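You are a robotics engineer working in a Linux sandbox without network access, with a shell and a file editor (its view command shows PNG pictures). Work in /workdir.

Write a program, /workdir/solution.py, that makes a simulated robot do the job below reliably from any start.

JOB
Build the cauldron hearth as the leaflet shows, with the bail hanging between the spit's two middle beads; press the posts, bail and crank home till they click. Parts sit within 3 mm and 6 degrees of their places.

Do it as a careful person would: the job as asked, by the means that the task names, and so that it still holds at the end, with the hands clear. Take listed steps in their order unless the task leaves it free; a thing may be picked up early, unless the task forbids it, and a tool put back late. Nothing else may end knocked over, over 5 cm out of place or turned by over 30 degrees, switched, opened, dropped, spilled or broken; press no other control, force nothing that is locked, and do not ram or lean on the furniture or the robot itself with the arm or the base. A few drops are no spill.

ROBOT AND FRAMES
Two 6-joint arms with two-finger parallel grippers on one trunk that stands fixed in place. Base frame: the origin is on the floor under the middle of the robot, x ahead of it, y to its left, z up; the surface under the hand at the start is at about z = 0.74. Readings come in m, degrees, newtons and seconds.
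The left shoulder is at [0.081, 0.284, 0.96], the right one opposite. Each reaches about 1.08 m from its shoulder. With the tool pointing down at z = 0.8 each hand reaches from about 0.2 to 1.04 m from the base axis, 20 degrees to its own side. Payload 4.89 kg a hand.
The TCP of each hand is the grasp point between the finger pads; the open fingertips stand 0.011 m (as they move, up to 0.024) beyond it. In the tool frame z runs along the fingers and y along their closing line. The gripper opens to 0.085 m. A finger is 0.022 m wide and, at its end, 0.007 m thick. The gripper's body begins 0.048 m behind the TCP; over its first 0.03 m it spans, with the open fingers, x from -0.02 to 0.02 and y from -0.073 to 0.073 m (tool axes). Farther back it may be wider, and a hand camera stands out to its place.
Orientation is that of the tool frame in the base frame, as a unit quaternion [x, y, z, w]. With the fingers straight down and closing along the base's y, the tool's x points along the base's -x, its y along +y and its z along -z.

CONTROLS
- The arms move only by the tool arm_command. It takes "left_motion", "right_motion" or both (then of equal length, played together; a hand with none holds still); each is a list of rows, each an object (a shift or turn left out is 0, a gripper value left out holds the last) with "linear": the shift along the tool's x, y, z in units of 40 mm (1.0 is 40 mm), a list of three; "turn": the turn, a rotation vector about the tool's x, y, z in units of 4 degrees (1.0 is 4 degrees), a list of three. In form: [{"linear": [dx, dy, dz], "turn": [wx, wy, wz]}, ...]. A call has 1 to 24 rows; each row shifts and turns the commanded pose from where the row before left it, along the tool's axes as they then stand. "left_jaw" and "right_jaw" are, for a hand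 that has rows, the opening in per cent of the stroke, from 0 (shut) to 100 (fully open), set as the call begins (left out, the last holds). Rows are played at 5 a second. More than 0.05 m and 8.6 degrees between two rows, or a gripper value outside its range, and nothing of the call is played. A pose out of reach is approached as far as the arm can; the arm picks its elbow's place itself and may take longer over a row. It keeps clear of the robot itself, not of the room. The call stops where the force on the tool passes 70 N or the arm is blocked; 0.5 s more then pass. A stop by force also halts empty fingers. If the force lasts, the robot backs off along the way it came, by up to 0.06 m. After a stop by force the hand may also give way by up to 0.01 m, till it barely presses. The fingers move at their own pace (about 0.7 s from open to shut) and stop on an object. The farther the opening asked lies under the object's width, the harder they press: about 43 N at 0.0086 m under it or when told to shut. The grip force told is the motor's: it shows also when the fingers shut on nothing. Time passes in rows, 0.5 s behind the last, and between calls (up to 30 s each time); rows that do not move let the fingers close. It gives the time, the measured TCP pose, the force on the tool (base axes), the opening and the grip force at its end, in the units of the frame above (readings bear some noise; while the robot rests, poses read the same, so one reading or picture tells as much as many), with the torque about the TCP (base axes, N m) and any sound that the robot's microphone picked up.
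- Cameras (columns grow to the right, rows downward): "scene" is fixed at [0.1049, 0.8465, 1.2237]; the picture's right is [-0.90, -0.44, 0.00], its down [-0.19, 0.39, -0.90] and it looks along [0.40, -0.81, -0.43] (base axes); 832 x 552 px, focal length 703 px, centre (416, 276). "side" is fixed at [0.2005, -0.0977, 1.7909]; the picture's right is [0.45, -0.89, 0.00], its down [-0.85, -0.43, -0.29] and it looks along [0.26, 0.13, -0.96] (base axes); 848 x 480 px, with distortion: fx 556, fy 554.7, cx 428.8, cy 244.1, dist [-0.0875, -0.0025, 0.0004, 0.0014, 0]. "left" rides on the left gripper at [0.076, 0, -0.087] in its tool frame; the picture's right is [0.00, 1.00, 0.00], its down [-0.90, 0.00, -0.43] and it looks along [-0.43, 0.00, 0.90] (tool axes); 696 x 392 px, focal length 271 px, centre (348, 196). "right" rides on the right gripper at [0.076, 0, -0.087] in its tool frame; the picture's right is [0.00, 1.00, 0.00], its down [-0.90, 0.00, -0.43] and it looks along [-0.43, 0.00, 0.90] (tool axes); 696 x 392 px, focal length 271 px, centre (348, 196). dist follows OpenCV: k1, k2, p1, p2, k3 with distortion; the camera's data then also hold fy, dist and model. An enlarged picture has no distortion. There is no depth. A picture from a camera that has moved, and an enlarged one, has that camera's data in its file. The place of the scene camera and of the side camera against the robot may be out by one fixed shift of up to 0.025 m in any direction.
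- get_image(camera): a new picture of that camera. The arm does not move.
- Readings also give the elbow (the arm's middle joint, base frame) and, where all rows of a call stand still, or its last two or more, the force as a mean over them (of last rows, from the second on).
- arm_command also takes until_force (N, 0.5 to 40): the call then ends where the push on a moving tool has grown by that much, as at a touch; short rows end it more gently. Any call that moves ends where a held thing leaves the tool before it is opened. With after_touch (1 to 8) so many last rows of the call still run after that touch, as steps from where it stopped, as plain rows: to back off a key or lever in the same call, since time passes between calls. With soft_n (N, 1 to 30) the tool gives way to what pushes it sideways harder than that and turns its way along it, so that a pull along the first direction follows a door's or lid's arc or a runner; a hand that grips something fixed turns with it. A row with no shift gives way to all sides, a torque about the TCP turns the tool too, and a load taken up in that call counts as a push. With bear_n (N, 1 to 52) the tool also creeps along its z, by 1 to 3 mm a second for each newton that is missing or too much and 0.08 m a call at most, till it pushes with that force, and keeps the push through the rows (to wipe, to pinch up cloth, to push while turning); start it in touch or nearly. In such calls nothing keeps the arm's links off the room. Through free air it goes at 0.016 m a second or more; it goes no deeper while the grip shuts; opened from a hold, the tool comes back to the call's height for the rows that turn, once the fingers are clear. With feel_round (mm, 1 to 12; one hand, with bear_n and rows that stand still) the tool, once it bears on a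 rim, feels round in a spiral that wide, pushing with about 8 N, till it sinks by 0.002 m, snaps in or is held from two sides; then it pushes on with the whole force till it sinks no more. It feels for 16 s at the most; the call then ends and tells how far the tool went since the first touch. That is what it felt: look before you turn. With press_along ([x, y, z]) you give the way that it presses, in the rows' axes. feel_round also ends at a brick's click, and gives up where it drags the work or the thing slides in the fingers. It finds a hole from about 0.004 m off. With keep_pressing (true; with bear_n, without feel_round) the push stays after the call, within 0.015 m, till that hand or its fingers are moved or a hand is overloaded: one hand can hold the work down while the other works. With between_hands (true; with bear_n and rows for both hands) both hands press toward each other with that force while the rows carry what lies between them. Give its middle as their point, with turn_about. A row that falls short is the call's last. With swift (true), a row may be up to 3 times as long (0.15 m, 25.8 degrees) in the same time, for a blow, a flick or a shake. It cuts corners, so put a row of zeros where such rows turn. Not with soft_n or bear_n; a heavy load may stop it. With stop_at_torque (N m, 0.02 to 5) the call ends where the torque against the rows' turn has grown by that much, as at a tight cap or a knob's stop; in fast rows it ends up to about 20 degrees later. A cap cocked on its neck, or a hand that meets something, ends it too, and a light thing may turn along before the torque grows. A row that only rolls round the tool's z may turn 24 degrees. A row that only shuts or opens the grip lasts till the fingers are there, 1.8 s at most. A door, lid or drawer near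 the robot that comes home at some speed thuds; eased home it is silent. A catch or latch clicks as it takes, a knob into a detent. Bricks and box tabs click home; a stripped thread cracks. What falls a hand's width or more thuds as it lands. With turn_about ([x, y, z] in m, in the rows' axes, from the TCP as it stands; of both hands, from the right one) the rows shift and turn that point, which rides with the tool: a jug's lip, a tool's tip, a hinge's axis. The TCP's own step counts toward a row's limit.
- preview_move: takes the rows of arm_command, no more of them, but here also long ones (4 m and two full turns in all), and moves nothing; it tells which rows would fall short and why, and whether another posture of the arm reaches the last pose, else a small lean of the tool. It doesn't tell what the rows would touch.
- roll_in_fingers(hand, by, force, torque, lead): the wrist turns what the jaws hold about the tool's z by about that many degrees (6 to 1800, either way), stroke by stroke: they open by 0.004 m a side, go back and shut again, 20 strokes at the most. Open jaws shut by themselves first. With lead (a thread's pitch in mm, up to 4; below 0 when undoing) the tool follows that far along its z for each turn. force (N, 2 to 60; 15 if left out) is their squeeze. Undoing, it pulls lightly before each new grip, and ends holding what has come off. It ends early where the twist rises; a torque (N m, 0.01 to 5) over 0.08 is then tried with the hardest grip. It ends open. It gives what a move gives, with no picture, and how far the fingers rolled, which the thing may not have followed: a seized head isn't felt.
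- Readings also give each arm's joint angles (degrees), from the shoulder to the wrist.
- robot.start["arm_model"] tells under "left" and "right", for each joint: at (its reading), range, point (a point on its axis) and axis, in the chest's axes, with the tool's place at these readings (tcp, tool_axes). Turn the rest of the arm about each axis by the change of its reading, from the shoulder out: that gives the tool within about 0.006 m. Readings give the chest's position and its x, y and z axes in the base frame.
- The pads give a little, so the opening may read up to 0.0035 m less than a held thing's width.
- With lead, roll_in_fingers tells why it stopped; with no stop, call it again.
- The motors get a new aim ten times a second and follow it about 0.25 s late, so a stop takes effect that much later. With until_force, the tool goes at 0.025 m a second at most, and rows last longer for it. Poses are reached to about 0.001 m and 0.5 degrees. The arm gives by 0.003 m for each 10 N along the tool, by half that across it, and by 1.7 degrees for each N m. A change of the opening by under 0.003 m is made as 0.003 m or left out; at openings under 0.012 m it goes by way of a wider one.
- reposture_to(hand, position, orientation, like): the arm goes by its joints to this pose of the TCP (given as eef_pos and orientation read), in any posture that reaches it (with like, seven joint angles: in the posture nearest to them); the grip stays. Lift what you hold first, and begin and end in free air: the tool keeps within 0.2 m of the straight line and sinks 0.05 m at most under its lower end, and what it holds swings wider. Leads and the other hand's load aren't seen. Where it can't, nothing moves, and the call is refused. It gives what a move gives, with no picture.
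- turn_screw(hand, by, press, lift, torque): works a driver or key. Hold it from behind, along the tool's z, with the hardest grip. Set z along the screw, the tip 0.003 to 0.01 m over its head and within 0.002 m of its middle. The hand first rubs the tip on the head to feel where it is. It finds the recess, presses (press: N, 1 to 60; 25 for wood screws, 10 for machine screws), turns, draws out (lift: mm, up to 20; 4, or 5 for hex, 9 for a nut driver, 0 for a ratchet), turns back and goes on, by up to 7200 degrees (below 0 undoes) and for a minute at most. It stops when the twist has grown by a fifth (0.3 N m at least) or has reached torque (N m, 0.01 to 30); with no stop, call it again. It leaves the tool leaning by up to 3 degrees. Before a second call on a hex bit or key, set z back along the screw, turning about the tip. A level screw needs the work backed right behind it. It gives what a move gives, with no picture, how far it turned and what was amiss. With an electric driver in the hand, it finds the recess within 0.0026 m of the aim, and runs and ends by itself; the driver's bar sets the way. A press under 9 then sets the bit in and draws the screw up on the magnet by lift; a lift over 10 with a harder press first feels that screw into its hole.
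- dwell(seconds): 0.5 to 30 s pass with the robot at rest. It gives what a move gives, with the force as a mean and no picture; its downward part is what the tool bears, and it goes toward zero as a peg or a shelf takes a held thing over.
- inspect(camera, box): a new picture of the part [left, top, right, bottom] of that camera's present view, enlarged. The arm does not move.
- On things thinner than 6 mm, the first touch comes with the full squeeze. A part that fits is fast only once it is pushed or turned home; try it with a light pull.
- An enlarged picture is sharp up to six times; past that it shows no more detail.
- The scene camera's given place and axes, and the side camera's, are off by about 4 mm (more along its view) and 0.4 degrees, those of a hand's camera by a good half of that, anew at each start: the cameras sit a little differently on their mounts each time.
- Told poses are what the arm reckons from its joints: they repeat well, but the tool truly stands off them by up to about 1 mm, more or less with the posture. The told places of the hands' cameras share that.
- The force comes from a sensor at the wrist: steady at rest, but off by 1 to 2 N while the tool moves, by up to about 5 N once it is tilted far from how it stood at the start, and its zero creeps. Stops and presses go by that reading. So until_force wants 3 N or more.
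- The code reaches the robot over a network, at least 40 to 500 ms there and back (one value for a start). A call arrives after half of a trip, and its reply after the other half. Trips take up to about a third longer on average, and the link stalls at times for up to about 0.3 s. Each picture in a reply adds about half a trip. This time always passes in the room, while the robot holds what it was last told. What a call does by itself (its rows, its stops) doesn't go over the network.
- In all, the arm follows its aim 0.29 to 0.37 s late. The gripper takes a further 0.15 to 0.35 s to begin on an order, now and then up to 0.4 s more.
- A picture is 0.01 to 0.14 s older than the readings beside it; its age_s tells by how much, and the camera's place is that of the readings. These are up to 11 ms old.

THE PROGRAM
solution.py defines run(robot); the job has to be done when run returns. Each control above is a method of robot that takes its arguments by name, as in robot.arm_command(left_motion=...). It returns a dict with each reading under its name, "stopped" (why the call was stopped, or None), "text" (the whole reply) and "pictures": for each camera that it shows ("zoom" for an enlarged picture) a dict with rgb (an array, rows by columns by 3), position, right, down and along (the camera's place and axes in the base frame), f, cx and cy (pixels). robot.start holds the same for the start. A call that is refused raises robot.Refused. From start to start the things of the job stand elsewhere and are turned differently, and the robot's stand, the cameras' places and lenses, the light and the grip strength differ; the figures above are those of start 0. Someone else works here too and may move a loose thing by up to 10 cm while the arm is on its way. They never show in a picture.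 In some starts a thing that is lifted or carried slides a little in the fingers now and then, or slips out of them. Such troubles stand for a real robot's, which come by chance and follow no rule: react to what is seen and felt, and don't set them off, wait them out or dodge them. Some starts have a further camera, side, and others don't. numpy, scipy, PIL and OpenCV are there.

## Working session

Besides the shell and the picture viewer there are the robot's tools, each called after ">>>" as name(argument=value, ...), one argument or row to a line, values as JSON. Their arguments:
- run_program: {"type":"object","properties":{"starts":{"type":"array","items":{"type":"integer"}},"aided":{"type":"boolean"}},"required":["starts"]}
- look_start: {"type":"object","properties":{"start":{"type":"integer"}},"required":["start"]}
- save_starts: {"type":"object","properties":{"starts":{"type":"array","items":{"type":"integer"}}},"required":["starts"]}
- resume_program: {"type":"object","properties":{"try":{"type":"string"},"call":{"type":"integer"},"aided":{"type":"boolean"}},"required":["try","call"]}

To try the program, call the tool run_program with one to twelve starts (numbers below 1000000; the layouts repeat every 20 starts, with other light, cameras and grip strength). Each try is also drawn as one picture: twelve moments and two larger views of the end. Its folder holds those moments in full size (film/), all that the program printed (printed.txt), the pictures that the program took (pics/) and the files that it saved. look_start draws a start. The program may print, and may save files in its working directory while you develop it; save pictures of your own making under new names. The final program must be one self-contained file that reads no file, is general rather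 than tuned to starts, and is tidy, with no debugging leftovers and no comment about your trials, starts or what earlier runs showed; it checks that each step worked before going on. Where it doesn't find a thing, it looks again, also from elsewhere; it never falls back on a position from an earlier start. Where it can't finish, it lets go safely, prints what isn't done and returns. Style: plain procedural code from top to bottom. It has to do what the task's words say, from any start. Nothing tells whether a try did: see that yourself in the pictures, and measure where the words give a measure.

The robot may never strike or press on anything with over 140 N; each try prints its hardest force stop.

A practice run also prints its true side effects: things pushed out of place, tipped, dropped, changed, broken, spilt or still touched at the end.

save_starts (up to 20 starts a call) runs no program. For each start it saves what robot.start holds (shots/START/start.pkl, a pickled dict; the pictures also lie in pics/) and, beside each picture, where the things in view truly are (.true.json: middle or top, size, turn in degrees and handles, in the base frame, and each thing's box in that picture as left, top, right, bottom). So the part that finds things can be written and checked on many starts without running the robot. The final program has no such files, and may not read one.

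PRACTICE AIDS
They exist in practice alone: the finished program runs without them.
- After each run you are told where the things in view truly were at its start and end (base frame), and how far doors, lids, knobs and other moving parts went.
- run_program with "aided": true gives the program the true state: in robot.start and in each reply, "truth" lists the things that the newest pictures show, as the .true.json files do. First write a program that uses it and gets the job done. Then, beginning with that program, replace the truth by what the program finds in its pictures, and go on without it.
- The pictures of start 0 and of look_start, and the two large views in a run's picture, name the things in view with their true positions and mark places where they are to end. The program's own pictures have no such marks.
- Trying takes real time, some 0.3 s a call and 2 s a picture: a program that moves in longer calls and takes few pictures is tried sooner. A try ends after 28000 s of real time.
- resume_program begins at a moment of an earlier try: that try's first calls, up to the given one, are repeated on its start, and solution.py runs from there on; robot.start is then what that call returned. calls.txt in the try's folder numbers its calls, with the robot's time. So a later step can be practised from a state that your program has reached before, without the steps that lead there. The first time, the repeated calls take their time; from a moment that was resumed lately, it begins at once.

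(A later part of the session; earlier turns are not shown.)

```bash
cd /workdir/dev; cat src/70_survey.py src/85_spit.py src/90_main.py
```

```text
# ---------------------------------------------------------------- looking round

KIT = {'light': 1, 'pumpkin': 2, 'plug': 1, 'cauldron': 1, 'spit': 1, 'broom': 1, 'post': 2, 'bail': 1, 'big gear': 1,
       'crank': 1, 'headstone': 1, 'little gear': 1, 'stone': 5}


NOWHERE = shift(0, 0, 5)


def lost():
    return [thing for thing in THINGS if thing['pose'][2, 3] > 2 and not thing['on']]


def screen(views, *excepted):
    """Adds to each view's screens the things that show in it."""
    for view in views:
        shown = [t for t in beside(THINGS, *excepted) if in_picture(view, project(view, cloud_of(t)[::9])[0]).any()]
        view['screens'] = view['screens'] + solids_of(shown + [ROOM['leaflet']])
    return views


def scan(hand, offset):
    """Pictures of the hand's half of the table from high above."""
    views, (rows, columns) = [], CAMERAS[hand['name']]['first']['rgb'].shape[:2]
    height = HIGH + 0.05 * bool(hand['load'])
    for x, y in ((0.68, 0.36), (0.51, 0.36), (0.34, 0.36), (0.34, 0.12), (0.51, 0.12), (0.68, 0.12)):
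        sweep(hand, between(hand['pose'], shift(x + offset, (y + offset) * hand['side'], height) @ DOWN))
        views.append(enlarged(hand['name'], [0.19 * columns, 0, 0.81 * columns, 0.62 * rows]))
    sweep(hand, between(hand['pose'], parking(hand)))
    return views


def correct(views):
    """Takes over what a fit found for the camera of these views."""
    views[0]['camera']['correction'] = inv(views[0]['told']) @ views[0]['pose']


def finger_view(hand):
    """A picture of the open fingers, which tell where the hand's camera truly sits."""
    view = look(hand['name'], apply(hand['pose'], [[0, 0.05, 0], [0, -0.05, 0], [0, 0, -0.02]]))
    view['screens'] = []
    item = body(fingers(hand['width']), hand['pose'], 0.05, 0.02, only_in=view)
    fit([view], [item], 6 * MM, [([view], 3, 0.05)])
    correct([view])
    return view, item


def square_on(name, T, views):
    """Fits something that lies level near T. Gives whether it is there."""
    item = body(KINDS[name]['form'], T, [10, 10, 2], [0.05, 0.05, 3])
    fit(views, [item], 12 * MM)
    ROOM.setdefault(name, dict(name=name, kind=KINDS[name], pose=T, on=None))
    if item['score'] > 0.4 or name != 'base':
        move_thing(ROOM[name], item['pose'])
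    return item['score'] > 0.4


def find_base(views):
    points = patch(views, 'slate', ROOM['table'] + 22 * MM)
    return len(points) > 1000 and square_on('base', squared_up(points), views)


def furnish(views):
    """Finds the mat, the leaflet and the base, roughly."""
    mat, paper = patch(views, 'mat', ROOM['table'] + 6 * MM), patch(views, 'white', ROOM['table'] + 10 * MM)
    if min(len(mat), len(paper)) < 1000:
        return False
    T = squared_up(mat)
    T = T @ shift(apply(inv(T), mat)[:, 0].min() + KINDS['mat']['form']['points'][:, 0].max(), 0, 0)
    paper = apply(inv(T), paper)
    square_on('leaflet', T @ shift(np.percentile(paper[:, 0], 0.5), (paper[:, 1].min() + paper[:, 1].max()) / 2, 0), views)
    square_on('mat', T, views)
    return find_base(views)


def calibrate(hand, views, finger):
    """Corrects the hand's camera from its pictures of the fingers and of the base, two of them taken sideways."""
    base = ROOM['base']
    for spin in (75, -75):
        T = raised(base['pose'], 0.99) @ turn(Z, spin) @ at(-20, 0) @ DOWN
        if route(hand, T, hand['width']):
            travel(hand, T)
            views = views + [look(hand['name'], cloud_of(base))]
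    park(hand)
    item = body(KINDS['base']['form'], base['pose'], 4, [0.05, 0.05, 2])
    views = views + [finger[0]]
    fit(views, [item, finger[1]], 3 * MM, [(views, 2, 0.3)])
    correct(views)
    return item['pose']


def calibrate_scene():
    """Corrects the scene camera from its picture of the base and of what stands round it."""
    base = ROOM['base']
    near = [thing for thing in THINGS if length(middle_of(thing) - middle_of(base)) < 0.2]
    view = look('scene', cloud_of(base, *near), 0.03)
    trials = []
    for i, j in np.ndindex(5, 5):
        trial, item = dict(view, pose=view['pose'] @ at(12 * i - 24, 12 * j - 24)), body(KINDS['base']['form'], base['pose'], 0.02, 0.01)
        fit([trial], [item], 10 * MM, [([trial], 12, 0.2)])
        trials.append((item['score'], trial))
    view = max(trials, key=lambda trial: trial[0])[1]
    items = [body(KINDS['base']['form'], base['pose'], 0.02, 0.01)] + [body(form, T, 0.7, 0.5) for form, T in solids_of(near)]
    fit([view], items, 4 * MM, [([view], 10, 0.4)])
    correct([view])
    return items[0]['score']


def find_lost(views, toppled):
    """Looks in these pictures for the things whose place is not known."""
    for view in views:
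        view['screens'] = view['screens'] + solids_of([ROOM['leaflet']])
    for entry in {id(thing['kind']): thing['kind'] for thing in lost()}.values():
        wanted = [thing for thing in lost() if thing['kind'] is entry]
        for thing, T in zip(wanted, find(entry, len(wanted), views, THINGS, toppled)):
            log('found', thing['name'], T[:3, 3], round(angle(T[:3, 2], Z))) if toppled else None
            move_thing(thing, T)
            if 'holder' in entry:
                ROOM['holders'].append(apply(T, entry['holder']))


def survey():
    """Calibrates the cameras and finds the base and all parts of the kit."""
    ROOM.update(table=0.74, holders=[])
    THINGS[:] = [dict(name=name, kind=KINDS[name], pose=NOWHERE, on=None) for name in KIT for _ in range(KIT[name])]
    hands, views, calibrated = list(HANDS.values()), [[], []], False
    finger = [finger_view(hand) for hand in hands]
    for hand in hands:
        sweep(hand, between(hand['pose'], raised(hand['pose'], HIGH)) + between(raised(hand['pose'], HIGH), parking(hand)))
    for offset in (0, 0.04, -0.03, 0.08):
        for hand, own in zip(hands, views):
            own += scan(hand, offset)
            CAMERAS[hand['name']]['cast'] = colour_cast(own)
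        if not calibrated and furnish(sum(views, [])):
            poses = [calibrate(*details) for details in zip(hands, views, finger)]
            ROOM['base']['pose'], calibrated = nudged(poses[0], twist_between(*poses) / 2), True
            level = ROOM['base']['pose'][2, 3] - 16 * MM
            ROOM['mat']['pose'], ROOM['table'] = raised(ROOM['mat']['pose'], level), level - 6 * MM
        if calibrated:
            find_lost(sum(views, []), offset != 0)
            if not lost():
                return calibrate_scene()
    raise Trouble('not to be seen: ' + ', '.join(thing['name'] for thing in lost()))


def look_round():
    """Checks that the base and the loose things are where they were, and finds those that are not."""
    base, views = ROOM['base'], []
    for offset in (0.02, 0.06, -0.02):
        fresh = scan(HANDS['left'], offset) + scan(HANDS['right'], offset)
        views += fresh
        level = base['pose'][2, 3]
        if offset == 0.02:
            if not square_on('base', base['pose'], fresh) and not find_base(fresh):
                raise Trouble('the base is not to be seen')
            move_thing(base, raised(base['pose'], level))
            for thing in beside(THINGS, *lost(), *carried(HANDS['left']), *carried(HANDS['right'])):
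                if not thing['on'] and not refit(thing, fresh):
                    thing['kind'] = thing['kind'].get('bare', thing['kind'])
                    move_thing(thing, NOWHERE)
        find_lost(views, True)
        if not lost():
            return
    raise Trouble('not to be seen: ' + ', '.join(thing['name'] for thing in lost()))


# ---------------------------------------------------------------- the spit and what goes on it

AXLE = frame([0, 0, 0.13165], -Y, Z)
TIP = 108 * MM
HUBS = {'big gear': (14.5, 10.8, 8), 'little gear': (14.5, 10.4, 8), 'crank': (11, 14, 5)}


def named(name):
    return next(thing for thing in THINGS if thing['name'] == name)


def stand():
    """The base with its posts."""
    return [ROOM['base']] + [thing for thing in THINGS if thing['name'] == 'post']


def threading(hand, cauldron, pose):
    """The spit's pose in the cauldron's frame once it is through the bail, if the cauldron is at this pose. Or None."""
    boxes, around = hand_boxes(hand['width'], 0), obstacles(carried(hand) + family(cauldron))
    load, ways = apply(hand['grip'], KINDS['spit']['cloud']), []
    for side in (1, -1):
        goal = frame([0, 0, 0.0735], side * Y, Z)
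        tools = [pose @ goal @ at(0, 0, z) @ inv(hand['grip']) for z in range(0, 106, 15)]
        if min(min(clearance(T, boxes, around, load)) for T in tools) > 5 * MM:
            joints = [joints_for(hand, T) for T in tools]
            if all(j is not None for j in joints):
                ways.append((abs(joints[0][5] - hand['joints'][5]), side, goal))
    return min(ways)[2] if ways else None


def hook(hand, cauldron):
    """Puts the held spit through the bail and lifts the cauldron with it."""
    hosts = family(cauldron)
    if threading(hand, cauldron, cauldron['pose']) is None:
        places = [P for P in free_places(cauldron, Z, 0) if threading(hand, cauldron, P) is not None]
        if not places:
            raise Trouble('there is no room to put the spit through the bail')
        put_down(take(cauldron, places, [other(hand)]), places)
        park(other(hand))
    goal = threading(hand, cauldron, cauldron['pose'])
    if goal is None:
        raise Trouble('the cauldron does not stand handy for the spit')
    travel(hand, at(0, 0, 35) @ cauldron['pose'] @ goal @ inv(hand['grip']))
    T = measure(hand, hosts, cloud_of(cauldron)) @ goal
    outside = T @ at(0, 0, 100) @ inv(hand['grip'])
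    travel(hand, outside)
    try:
        carry(hand, line(hand, T @ inv(hand['grip']), 0.008))
        T = measure(hand, hosts, cloud_of(cauldron)) @ goal @ inv(hand['grip'])
        settle(hand, T)
        carry(hand, line(hand, at(0, 0, 15.6) @ T, 0.002))
        cauldron['on'] = hand['load']
        carry(hand, line(hand, at(0, 0, 22) @ T, 0.002))
        seen = measure(hand, hosts, cloud_of(cauldron))
        if abs((inv(hand['pose'] @ hand['grip']) @ seen @ at(0, 0, 93))[2, 3]) > 3.5 * MM:
            raise Trouble('the bail does not hang between the middle beads')
    except Trouble:
        sweep(hand, line(hand, raised(hand['aim'], outside[2, 3]), 0.003))
        sweep(hand, line(hand, outside, 0.008))
        move_thing(cauldron, laid(cauldron['kind'], cauldron['pose']))
        cauldron['on'] = None
        raise
    carry(hand, line(hand, at(0, 0, 40) @ T, 0.003))


def hang(spit, cauldron):
    """Lays the spit in the forks with the cauldron on it, and sees that both sit right."""
    base = ROOM['base']
    hand = take(spit, [base['pose'] @ AXLE], list(HANDS.values()))
    if not cauldron['on']:
        hook(hand, cauldron)
    T = line_up(hand, stand(), AXLE, 0.016 * Z)
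    touch(hand, at(0, 0, 0.5) @ T, 3, MM)
    log('down', tw(T, hand['pose']), DEV['text'])
    let_go(hand, base, base['pose'] @ AXLE, 0.045 * Z)
    hanging = [base['pose'] @ at(0, 0, 42.5) @ spin for spin in alike('cauldron')]
    move_thing(cauldron, min(hanging, key=lambda P: length(twist_between(P, cauldron['pose']))))
    for thing in (cauldron, spit):
        error = misplacement(hand, thing, stand())
        if error is None:
            thing['on'] = None
        if error is None or length(error[:3]) > 3 * MM or thing is cauldron and length(error[3:]) > np.radians(6):
            raise Trouble(f'the {thing["name"]} is not in its place')


def push_along(hand, T, click):
    """Pushes the load along the spit till the tool is at T or it clicks, while the other hand holds the spit in place.

    Gives how far it went.
    """
    holder, spit = other(hand), named('spit')['pose']
    out = spit[:3, 2]
    behind = frame(apply(spit, [0, 0, -0.03]), 0.84 * out - Z, -out) @ shift(0, 0, 7 * MM - fingertip(3 * MM))
    travel(holder, at(0, 0, 40) @ behind, loosened(0))
    if not touch(holder, behind, 6, 4 * MM):
        set_jaw(holder, 0)
    if abs(holder['width'] - 3.3 * MM) > 1.5 * MM:
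        raise Trouble('the spit cannot be held')
    move_both(hand, hand['aim'], holder['aim'])
    start, stay, rest = hand['pose'], holder['pose'], hand['force']
    way = -out * np.sign(short_of(hand, T, out))
    STATE['clicked'] = False
    for _ in range(40):
        error, drift = (T - hand['pose'])[:3, 3], (stay - holder['pose'])[:3, 3]
        gap, force = (error - drift) @ way, (rest - hand['force']) @ way
        log('  push', round(gap / MM, 1), np.round((error - (error @ out) * out) / MM, 1), np.round(drift / MM, 1), round(force, 1), STATE['clicked'])
        if gap < 0.4 * MM or force > 52 or click and STATE['clicked']:
            break
        step = 0.6 * (error - (error @ out) * out) + min(gap, 2 * MM) * way
        move_both(hand, shift(step) @ hand['aim'], shift(0.6 * drift) @ holder['aim'])
    move_both(hand, shift((hand['pose'] - hand['aim'])[:3, 3]) @ hand['aim'], stay)
    hand['load']['home'] = STATE['clicked'] or force > 52
    set_jaw(holder, loosened(0))
    sweep(holder, line(holder, at(0, 0, 40) @ holder['aim']))
    park(holder)
    return abs(short_of(hand, start, out))


def start_on(hand, thing, goal, click):
    """Brings a part to the tip of the spit, threads it and pushes it on."""
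    base, spit = ROOM['base'], named('spit')
    hosts = stand() + [spit] + [part for part in THINGS if part['on'] is spit and part['name'] in HUBS]
    axle, out, way = inv(base['pose']) @ spit['pose'], spit['pose'][:3, 2], TIP - goal[2, 3]
    goals = [axle @ goal @ turn(Z, a) for a in (range(-45, 46, 15) if click else range(0, 360, 15))]
    take(thing, [base['pose'] @ goal for goal in goals], [hand])
    goal = goals[choose(hand, [base['pose'] @ goal for goal in goals])]
    T = line_up(hand, hosts, goal, (way + 2 * MM) * out)
    outside = hand['aim']
    carry(hand, line(hand, shift((way - 6 * MM) * out) @ T, MM))
    thing.update(on=spit, home=False)
    short = (inv(measure(hand, hosts, round_about(thing['pose'])) @ goal) @ hand['pose'] @ hand['grip'])[2, 3]
    log('threaded', round((way - short) / MM, 1))
    if short > way - 3 * MM or push_along(hand, shift(-(short + 4 * MM * click) * out) @ hand['pose'], click) < 1.5 * MM:
        sweep(hand, line(hand, shift(0.01 * out) @ outside, 2 * MM))
        thing['on'] = None
        raise Trouble(f'the {thing["name"]} does not go onto the spit')
    let_go(hand, spit, base['pose'] @ goal, 0.04 * (-hand['aim'][:3, 2] if click else out))


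def grip_hub(hand, thing):
    """Grips a part that is on the spit by its hub: a gear from above, the crank along its arm."""
    (along, width, depth), pose = np.multiply(HUBS[thing['name']], MM), thing['pose']
    ways = [(pose @ turn(Z, a))[:3, 0] for a in (0, 20, -20)] if thing['name'] == 'crank' else [-Z]
    tools = [frame(apply(pose, [0, 0, along]), way, side * pose[:3, 2]) @ shift(0, 0, depth - fingertip(width))
             for way in ways for side in (1, -1)]
    k = best_of(hand, [(T, -0.045 * T[:3, 2]) for T in tools], hand_boxes(width, 8 * MM), obstacles([thing, named('spit')]))[1]
    if k is None:
        raise Trouble(f'the hub of the {thing["name"]} is out of reach')
    travel(hand, tools[k] @ at(0, 0, -45), width + 8 * MM)
    if not touch(hand, tools[k], 5, 4 * MM):
        set_jaw(hand, 0)
    log('hub', hand['width'], hand['force'])
    if abs(hand['width'] - width) > 2 * MM:
        raise Trouble(f'the hub of the {thing["name"]} cannot be gripped')
    hand.update(load=thing, grip=inv(tools[k]) @ pose, gripping=hand['width'], origin=(thing['kind'], pose))


def look_down(hand):
    """Goes above the spit's long end and finds the base, and how far the spit has shifted along the forks."""
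    base, spit = ROOM['base'], named('spit')
    travel(hand, at(0, 0, 65) @ base['pose'] @ shift(apply(AXLE, [0, 0, 0.085])) @ DOWN, 0.07)
    move_thing(spit, base['pose'] @ AXLE)
    error = misplacement(hand, spit, stand())
    if error is None or length(error[:3]) > 4 * MM:
        raise Trouble('the spit does not lie in the forks')
    move_thing(spit, spit['pose'] @ shift(0, 0, error[:3] @ spit['pose'][:3, 2]))


def slide_on(name, seat, click=False):
    """Pushes a part onto the spit, to so many mm from its middle. One that clicks is the crank: its arm is to hang down."""
    hand, spit, thing = HANDS['right'], named('spit'), named(name)
    goal = at(0, 0, seat) @ turn(Z, 180)
    if not thing['on']:
        start_on(hand, thing, goal, click)
    changes = [turn(Z, a) for a in range(20, 360, 20)] if click else [at(0, 0, z) for z in (-5, 5, 10, 15, 20, 25)]
    for _ in range(5):
        look_down(hand)
        error = misplacement(hand, thing, [spit], changes)
        if error is None:
            thing['on'] = None
            raise Trouble(f'the {name} is not on the spit')
        seen = inv(spit['pose'] @ goal) @ nudged(thing['pose'], error)
        short, roll, out = seen[2, 3], heading(seen[:3, 0]) * click, spit['pose'][:3, 2]
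        thing['pose'] = spit['pose'] @ goal @ shift(0, 0, short) @ turn(Z, roll)
        home = thing['home'] and short < 2.5 * MM if click else -2.5 * MM < short < 1.3 * MM
        log('ON SPIT', name, round(short / MM, 1), round(roll, 1), home)
        if home and abs(roll) < 3:
            return
        grip_hub(hand, thing)
        if not home:
            push_along(hand, shift(-(short + 4 * MM * click) * out) @ hand['pose'], click)
        sweep(hand, [spit['pose'] @ turn(Z, -a) @ inv(spit['pose']) @ hand['aim']
                     for a in np.linspace(0, roll, int(abs(roll) / 4) + 2)])
        let_go(hand, spit, spit['pose'] @ goal, -0.04 * hand['aim'][:3, 2])
    raise Trouble(f'the {name} does not come to its place on the spit')


# ---------------------------------------------------------------- the job

def get_clear(hand, keep):
    """Takes a hand out of the way. What it still holds is kept or else put down on the mat."""
    play(hand, [hand['aim']])
    thing = hand['load']
    if thing and hand['width'] < 0.5 * hand['gripping']:
        for part in family(thing):
            part['on'] = None if part['name'] in (thing['name'], 'cauldron') else part['on']
        thing['kind'], hand['load'] = hand['origin'][0], None
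        move_thing(thing, hand['origin'][1])
    elif thing and thing['on']:
        hand['load'] = None
    if not hand['load']:
        set_jaw(hand, min(STROKE, loosened(hand['width'])))
    if hand['pose'][2, 3] < HIGH - 0.04:
        sweep(hand, line(hand, shift(0.04 * (Z if hand['load'] else way_out(hand['aim']))) @ hand['aim'], 0.008))
    if hand['load'] and not keep:
        check_load(hand)
        set_aside(hand)
    park(hand)


def attempt(step, *details):
    """Does a step. After a mishap it clears the hands, looks where everything is and tries again."""
    mishap = None
    for tries in range(6):
        try:
            if mishap:
                print(f'Trying again, as {mishap}.')
                for hand in HANDS.values():
                    get_clear(hand, tries < 3 and (isinstance(mishap, Moved) or len(carried(hand)) > 1))
                look_round()
            return step(*details)
        except Trouble as trouble:
            log('TROUBLE', trouble, [l.split(', in ')[1] for l in traceback.format_exc().split('\n') if ', in ' in l and 'File' in l])
            mishap = trouble
    raise mishap


def leaflet():
    """The steps in the leaflet's order: what each is called, the function that does it and its arguments."""
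    base, cauldron = ROOM['base'], named('cauldron')
    seats = [('light', base, at(0, 0, -5), 5)]
    seats += [('stone', base, at(*peg), 7) for peg in PEGS['stone']]
    seats += [('headstone', base, at(48, -72) @ turn(Z, 90), 9.5)]
    seats += [(name, base, at(*peg), 7) for name in ('broom', 'pumpkin') for peg in PEGS[name]]
    seats += [('post', base, at(0, y), 9.5, True) for y in (72, -72)]
    seats += [('plug', cauldron, at(0, 0, 11.5) @ turn(Z, 30), 35.5), ('bail', cauldron, at(0, 0, 31.5), 6.5, True)]
    places = [('big gear', 76), ('little gear', 87), ('crank', 98, True)]
    return ([(seat[0], fit_in, *seat) for seat in seats] + [('spit with the cauldron', hang, named('spit'), cauldron)]
            + [(place[0], slide_on, *place) for place in places])


def run(robot):
    robot = Counted(robot)  # DEV
    connect(robot)
    steps = [('the whole hearth',)]
    try:
        survey()
        steps = leaflet()
        checkpoint('survey')
        while steps:
            log('STEP', steps[0][0])
            attempt(*steps[0][1:])
            steps.pop(0)
            checkpoint(f's{18 - len(steps)}')
        print('The hearth is built.')
    except Trouble as trouble:
        print(f'Stopped, as {trouble}. Not done: {", ".join(step[0] for step in steps)}.')
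    for hand in HANDS.values() if 'leaflet' in ROOM and 'base' in ROOM else ():
        try:
            get_clear(hand, False)
        except Trouble as trouble:
            print(f'The {hand["name"]} hand is not clear, as {trouble}.')
```

```bash
cd /workdir/dev; cat t10.py t4.py devlog.py mk mks ck.py st.py ed.py; ls /tmp/w*.pkl
```

```text
from t4 import *
# offline: chains of regrips for toppled things
s=int(sys.argv[1]); names=sys.argv[2:]; rng=np.random.default_rng(s)
world(s); base=ROOM['base']
for step in leaflet():
    hands=list(HANDS.values())
    if step[1] is fit_in:
        name,host,goal=step[2:5]; thing=nearest_loose(name,(host['pose']@goal)[:3,3]); goals=[host['pose']@goal@sp for sp in alike(name)]
    elif step[1] is hang: thing,host,goals=named('spit'),base,[base['pose']@AXLE]
    else:
        thing,host=named(step[0]),named('spit'); hands=[HANDS['right']]
        goals=[host['pose']@at(0,0,step[3])@turn(Z,180+a) for a in (range(-45,46,15) if len(step)>4 else range(0,360,15))]
    entry=thing['kind']=thing['kind'].get('bare',thing['kind']); start=thing['pose']
    seen=[t for t in THINGS if t['name']==thing['name'] and t['on']]
    for up in entry['rests'] if (not names or thing['name'] in names) and len(seen)<2 else ():
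        if angle(up,Z)<1 and thing['name']!='crank': continue
        for _ in range(100):
            p=apply(ROOM['mat']['pose'],[rng.uniform(-.24,.02),rng.uniform(-.3,.3),0])
            if abs(p[1]-start[1,3])>0.2: continue
            thing['pose']=laid(entry,shift(p)@turn(Z,rng.uniform(0,360))@resting(entry,up))
            if obstacles([thing]).query(cloud_of(thing))[0].min()>0.004 and np.ptp(ground(cloud_of(thing)))==0: break
        out=[]; t0=time.time(); p0=thing['pose'][:3,3]
        for k in range(4):
            try: p=plan_for(thing,goals,hands)
            except Trouble: out.append('NOGRIP'); break
            kk=best_goal(p['hand'],p['goals'],inv(p['tool']),p['width'],obstacles([thing]))[1]; G=p['goals'][kk]
            out.append(f"{p['hand']['name'][0]}{p['cost']:.0f}/w{p['width']/MM:.0f}/{angle(p['pose'][:3,2],-Z):.0f}>{angle((G@p['tool'])[:3,2],-Z):.0f}"+('' if p['goals'] is goals else f'[{angle(G[:3,2],Z):.0f}]'))
            if p['goals'] is goals: break
            thing['pose']=laid(entry,G)
        else: out.append('LOOP')
        print(s,thing['name'],f'{angle(up,Z):.0f}',p0[:2].round(2),' '.join(out),f'{time.time()-t0:.0f}s',flush=True)
    move_thing(thing,goals[0]); thing['on']=host
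    if step[1] is hang: move_thing(named('cauldron'),base['pose']@at(0,0,42.5))
from util import *
load_src(globals()); import time
def log(*a): pass
class R: pass
def world(s):
    r=R(); r.start=pickle.load(open(f'/workdir/shots/{s}/start.pkl','rb')); connect(r)
    w=pickle.load(open(f'/tmp/w{s}.pkl','rb')); ROOM.clear()
    for k,v in w['room'].items(): ROOM[k]=dict(name=k,kind=KINDS[k],pose=v,on=None) if k in KINDS else v
    THINGS[:]=[dict(name=name, kind=KINDS[name], pose=None, on=None) for name in KIT for _ in range(KIT[name])]
    for t,T in zip(THINGS,w['poses']): t['pose']=T
if __name__=='__main__':
  for s in map(int,sys.argv[1:]):
    world(s); base=ROOM['base']; out=[]
    for step in leaflet():
        hands=list(HANDS.values())
        if step[1] is fit_in:
            name,host,goal=step[2:5]; thing=nearest_loose(name,(host['pose']@goal)[:3,3]); goals=[host['pose']@goal@sp for sp in alike(name)]
        elif step[1] is hang: thing,host,goals=named('spit'),base,[base['pose']@AXLE]
        else:
            thing,host=named(step[0]),named('spit'); hands=[HANDS['right']]
            goals=[host['pose']@at(0,0,step[3])@turn(Z,180+a) for a in (range(-45,46,15) if len(step)>4 else range(0,360,15))]
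        t0=time.time()
        try:
            p=plan_for(thing,goals,hands); r=f"{p['hand']['name'][0]}{p['cost']:.1f}"+('' if p['goals'] is goals else '*DETOUR')
        except Trouble: r='*NOGRIP'
        if '*' in r: r+=str((np.round(thing['pose'][2,:3],2),np.round(apply(inv(ROOM['mat']['pose']),middle_of(thing))*1e3)))
        out.append(thing['name'][:3]+':'+r+(f'({time.time()-t0:.0f}s)' if time.time()-t0>5 else ''))
        thing['kind']=thing['kind'].get('bare',thing['kind']); move_thing(thing,goals[0]); thing['on']=host
        if step[1] is hang: move_thing(named('cauldron'),base['pose']@at(0,0,42.5))
    print(s,' '.join(out),flush=True)

import pickle, time, traceback
np.set_printoptions(precision=3, suppress=True, linewidth=220)
DEV = dict(raw=True, n=0, t0=time.time(), file=None, time=0)
def log(*a):
    if DEV['file'] is None: DEV['file'] = open('log.txt', 'w')
    print(f'[{DEV["time"]:.0f}s c{DEV.get("calls", 0)}]', *a, file=DEV['file'], flush=True)
def text(reply):
    known = ('left_', 'right_', 'chest', 'time_s', 'left joints', 'right joints')
    return ' / '.join(l for l in reply['text'].split('\n') if not l.startswith(known)).replace("the force on the tool changed by as much as was asked; the commanded pose now lies on the row's line, as far along as the tool got", 'touch')
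def keep(name, view, **extra):
    pickle.dump(dict(view, lab=None, camera=dict(cast=view['camera'].get('cast'), correction=view['camera']['correction']), **extra), open(name + '.pkl', 'wb'))
    return view
def snap(name, views, bodies):
    ims = []
    if not views: return
    for view in views:
        im = (255 * (view['rgb'][..., ::-1] / 255.) ** 0.75).astype(np.uint8).copy()
        for k, b in enumerate(bodies):
            loc, _ = outline(view, b['form'], b['pose'], [(o['form'], o['pose']) for o in bodies if o is not b], count=300)
            for u, v in project(view, apply(b['pose'], loc))[0]:
                cv2.circle(im, (int(round(u)), int(round(v))), 1, [(255, 0, 0), (255, 0, 255), (0, 160, 0), (255, 255, 0)][k % 4], -1)
        if im.shape[0] != 392: im = cv2.resize(im, None, fx=392 / im.shape[0], fy=392 / im.shape[0], interpolation=cv2.INTER_AREA)
        ims.append(im)
    DEV['n'] += 1
    tag = f'{DEV["n"]:03d}_{name.replace(" ", "")}'
    cv2.imwrite(tag + '.jpg', np.hstack(ims), [cv2.IMWRITE_JPEG_QUALITY, 88])
    if DEV.get('raw'):
        pickle.dump(dict(views=[dict(v, lab=None, camera=dict(cast=v['camera'].get('cast'))) for v in views], poses=[b['pose'] for b in bodies],
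                         hands={n: {k: h[k] for k in ('pose', 'width')} for n, h in HANDS.items()}), open(tag + '.pkl', 'wb'))
class Counted:
    def __init__(self, robot): self.r, self.start, self.Refused = robot, robot.start, robot.Refused
    def __getattr__(self, name):
        def call(**kw):
            reply = getattr(self.r, name)(**kw)
            DEV['text'] = text(reply) if name == 'arm_command' else ''
            DEV['grip'] = (reply.get('left_gripper_force'), reply.get('right_gripper_force'))
            DEV['calls'] = DEV.get('calls', 0) + 1; DEV['time'] = reply.get('time_s', DEV['time'])
            if reply.get('stopped') and 'changed by as much' not in reply['stopped']: log('   STOP', text(reply))
            elif name == 'arm_command' and ('heard' in reply['text'] or 'sound' in reply['text'] or 'click' in reply['text'] or 'thud' in reply['text']): log('   SOUND', text(reply), [k for k in reply if not k.startswith(('left', 'right', 'chest'))])
            return reply
        return call
def tw(A, B): return np.round(twist_between(A, B) * np.array([1e3] * 3 + [57.3] * 3), 1)
def checkpoint(tag):
    cams = {n: dict(c, first=dict(c['first'], camera=None, lab=None, rgb=c['first']['rgb'].shape)) for n, c in CAMERAS.items()}
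    room = dict(ROOM, holders=[np.float32(h) for h in ROOM['holders']])
    with open(f'state_{tag}.pkl', 'wb') as f:
        p = pickle.Pickler(f); p.persistent_id = lambda o: next((n for n, e in all_kinds().items() if e is o), None) if type(o) is dict else None
        p.dump(dict(calls=DEV.get('calls', 0), ROOM=room, THINGS=THINGS, HANDS=HANDS, CAMERAS=cams, clicked=STATE.get('clicked')))
    log('CHECKPOINT', tag)
def restore(blob, robot):
    import base64, zlib
    import io
    u = pickle.Unpickler(io.BytesIO(zlib.decompress(base64.b64decode(blob)))); u.persistent_load = lambda n: all_kinds()[n]
    s = u.load(); STATE['clicked'] = s['clicked']
    STATE['robot'] = robot
    ROOM.update(s['ROOM']); THINGS.extend(s['THINGS']); HANDS.update(s['HANDS']); CAMERAS.update(s['CAMERAS'])
    for c in CAMERAS.values(): c['first'].update(rgb=np.zeros(c['first']['rgb'], np.uint8), camera=c)
    DEV['calls'] = s['calls']
def all_kinds(): return dict(KINDS, **{n + '_bare': e['bare'] for n, e in KINDS.items() if 'bare' in e})
#!/bin/bash
cd /workdir/dev; cat src/*.py devlog.py "$@" > ../solution.py; python3 -c "import ast;ast.parse(open('/workdir/solution.py').read())" && python3 -m pyflakes ../solution.py 2>/dev/null; wc -l ../solution.py
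#!/bin/bash
# mks RUN TAG FIRST [LAST]: resume build that does the steps FIRST..LAST
cd /workdir/dev; echo "FIRST, LAST = $3, ${4:-None}" > /tmp/fl.py; ./mkr $1 $2 "/tmp/fl.py eR.py"
import sys, zlib, base64; sys.path.insert(0,'/workdir/dev')
from util import *
def boot(g, run, tag):
    load_src(g); exec(open('/workdir/dev/devlog.py').read(), g)
    g['log'] = lambda *a: print(*a); g['snap'] = lambda *a: None
    g['restore'](base64.b64encode(zlib.compress(open(f'/workdir/runs/{run}/state_{tag}.pkl','rb').read())), None)
import sys,glob,cv2,numpy as np
run=sys.argv[1]; ims=[]
for n in sys.argv[2:]:
    r=run
    if ':' in n: r,n=n.split(':')
    ims.append(cv2.imread(glob.glob(f'/workdir/runs/{r}/{int(n):03d}_*.jpg')[0]))
W=max(i.shape[1] for i in ims)
cv2.imwrite('/tmp/a.png',np.vstack([np.pad(i,((0,2),(0,W-i.shape[1]),(0,0))) for i in ims]))
def sub(path, a, b, n=1):
    path='/workdir/dev/src/'+path
    s=open(path).read(); assert s.count(a)>=1,(path,a); open(path,'w').write(s.replace(a,b) if n==0 else s.replace(a,b,n))
/tmp/w0.pkl
/tmp/w1.pkl
/tmp/w2.pkl
/tmp/w3.pkl
/tmp/w4.pkl
/tmp/w5.pkl
/tmp/w6.pkl
/tmp/w7.pkl
/tmp/w8.pkl
/tmp/w9.pkl
/tmp/world0.pkl
/tmp/world1.pkl
/tmp/world2.pkl
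/tmp/world3.pkl
/tmp/world4.pkl
/tmp/world5.pkl
/tmp/world6.pkl
/tmp/world7.pkl
/tmp/world8.pkl
/tmp/world9.pkl
```

```bash
cd /workdir/dev; export OMP_NUM_THREADS=1 OPENBLAS_NUM_THREADS=1; (time python3 t4.py 0 1 2 3 4 > /tmp/o1.txt 2>&1) 2>&1 | grep real & python3 t4.py 5 6 7 8 9 > /tmp/o2.txt 2>&1; wait; cat /tmp/o1.txt /tmp/o2.txt; cat eR.py mkr
```

```text
real	0m17.971s
0 lig:l1.5 sto:l0.1 sto:l0.4 sto:l0.1 sto:l0.6 sto:l1.5 hea:l0.6 bro:l0.3 pum:l1.0*DETOUR(array([ 0.51, -0.  ,  0.86]), array([-266.,  200.,   10.])) pum:l1.1 pos:l0.1 pos:r0.0 plu:r1.6 bai:r0.4 spi:l1.3 big:r1.3*DETOUR(array([0.24, 0.  , 0.97]), array([-265., -258.,    3.])) lit:r1.2*DETOUR(array([0.35, 0.05, 0.94]), array([-263., -343.,    2.])) cra:r3.6*DETOUR(array([-0.42,  0.91, -0.03]), array([ -85., -364.,    3.]))
1 lig:l1.4 sto:l0.1 sto:l1.7 sto:l0.1 sto:l3.5 sto:l1.4 hea:l0.6 bro:l0.4 pum:l1.0 pum:l1.0 pos:l0.1 pos:r0.0 plu:r1.5 bai:r0.4 spi:l1.4 big:r5.1 lit:r5.1 cra:r2.9
2 lig:l1.3 sto:l0.1 sto:l0.4 sto:l1.8*DETOUR(array([ 0.4 , -0.03,  0.92]), array([-266.,  237.,    3.])) sto:l0.8 sto:l0.8 hea:l0.6 bro:l0.3 pum:l0.1 pum:l1.0 pos:l0.1 pos:r0.1 plu:r1.5 bai:r0.4 spi:l1.3 big:r1.4*DETOUR(array([0.19, 0.01, 0.98]), array([-271., -112.,    3.])) lit:r5.4 cra:r2.7
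3 lig:l1.3 sto:l1.0 sto:l1.0 sto:l0.1 sto:l0.5 sto:l0.7*DETOUR(array([ 0.17, -0.4 ,  0.9 ]), array([ 55., 364.,   7.])) hea:l0.5 bro:l0.2 pum:l0.1 pum:l0.7*DETOUR(array([ 0.2 , -0.38,  0.9 ]), array([ -5., 365.,  14.])) pos:l0.1 pos:r0.0 plu:r1.6 bai:r0.7 spi:r1.7 big:r1.7*DETOUR(array([0.03, 0.25, 0.97]), array([-124., -362.,    2.])) lit:r5.2 cra:r2.7
4 lig:l1.3 sto:l0.1 sto:l0.3 sto:l0.1 sto:l0.6 sto:l0.7*DETOUR(array([-0.22, -0.38,  0.9 ]), array([ 69., 366.,   6.])) hea:l0.5 bro:l0.1 pum:l0.6 pum:l0.2 pos:l0.2 pos:r0.1 plu:r1.5 bai:r0.4 spi:l1.3 big:r5.1 lit:r5.2 cra:r5.0
5 lig:l1.3 sto:l0.9 sto:l0.3 sto:l0.1 sto:l0.6 sto:l0.7 hea:l0.5 bro:l0.2 pum:l0.2 pum:l0.9 pos:l0.2 pos:r0.1 plu:r1.6 bai:r0.4 spi:l1.3 big:r5.1 lit:r5.2 cra:r2.6
6 lig:l1.3 sto:l0.1 sto:l0.4 sto:l0.1 sto:l0.5 sto:l0.9 hea:l0.6 bro:l0.3 pum:l1.1 pum:l0.5*DETOUR(array([-0.02, -0.37,  0.93]), array([-191.,  367.,    9.])) pos:l0.1 pos:r0.0 plu:r1.6 bai:r0.6 spi:l1.4 big:r1.4*DETOUR(array([0.19, 0.02, 0.98]), array([-266.,   -8.,    4.])) lit:r5.0 cra:r2.7
7 lig:l3.3 sto:l2.2 sto:l0.3 sto:l0.1 sto:l1.6 sto:l0.7 hea:l0.5 bro:l0.2 pum:l1.0 pum:l1.0 pos:l0.2 pos:r0.0 plu:r1.5 bai:r0.5 spi:r1.8 big:r5.2 lit:r5.2 cra:r2.8
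8 lig:l1.3 sto:l0.1 sto:l0.3 sto:l1.8*DETOUR(array([0.22, 0.33, 0.92]), array([-264.,  172.,    3.])) sto:l0.6 sto:l0.7 hea:l0.5 bro:l0.2 pum:l1.4 pum:l1.0 pos:l0.2 pos:r0.0 plu:r1.5 bai:r0.4 spi:l1.4 big:r5.1 lit:r5.2 cra:r2.9
9 lig:l1.4 sto:l0.1 sto:l0.4 sto:l0.1 sto:l0.5 sto:l0.6*DETOUR(array([ 0.04, -0.34,  0.94]), array([-93., 364.,   5.])) hea:l0.6 bro:l0.2 pum:l1.2 pum:l1.3 pos:l0.1 pos:r0.1 plu:r1.6 bai:r0.4 spi:l1.5 big:r1.4*DETOUR(array([ 0.2 , -0.  ,  0.98]), array([-268., -207.,    3.])) lit:r5.0 cra:r2.6
def run(robot):
    DEV['raw'] = True
    restore(BLOB, Counted(robot))
    try:
        steps = leaflet()[FIRST:LAST]
        for k, step in enumerate(steps):
            log('STEP', step[0])
            attempt(*step[1:])
            checkpoint(f's{FIRST + k + 1}')
        for hand in HANDS.values(): get_clear(hand, False)
    except Exception:
        log(traceback.format_exc()); print(traceback.format_exc()[-200:])
#!/bin/bash
# mkr RUN TAG main.py : build with the state blob embedded
cd /workdir/dev
python3 - "$1" "$2" > /tmp/blob.py <<'P'
import sys,zlib,base64
b=open(f'/workdir/runs/{sys.argv[1]}/state_{sys.argv[2]}.pkl','rb').read()
print('BLOB = '+repr(base64.b64encode(zlib.compress(b,9)).decode()))
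P
./mk /tmp/blob.py $3; grep "CHECKPOINT $2\$" ../runs/$1/log.txt; ls -la ../solution.py | cut -c20-45
```

```bash
cd /workdir/dev; ./mk
```

```text
2000 ../solution.py
```

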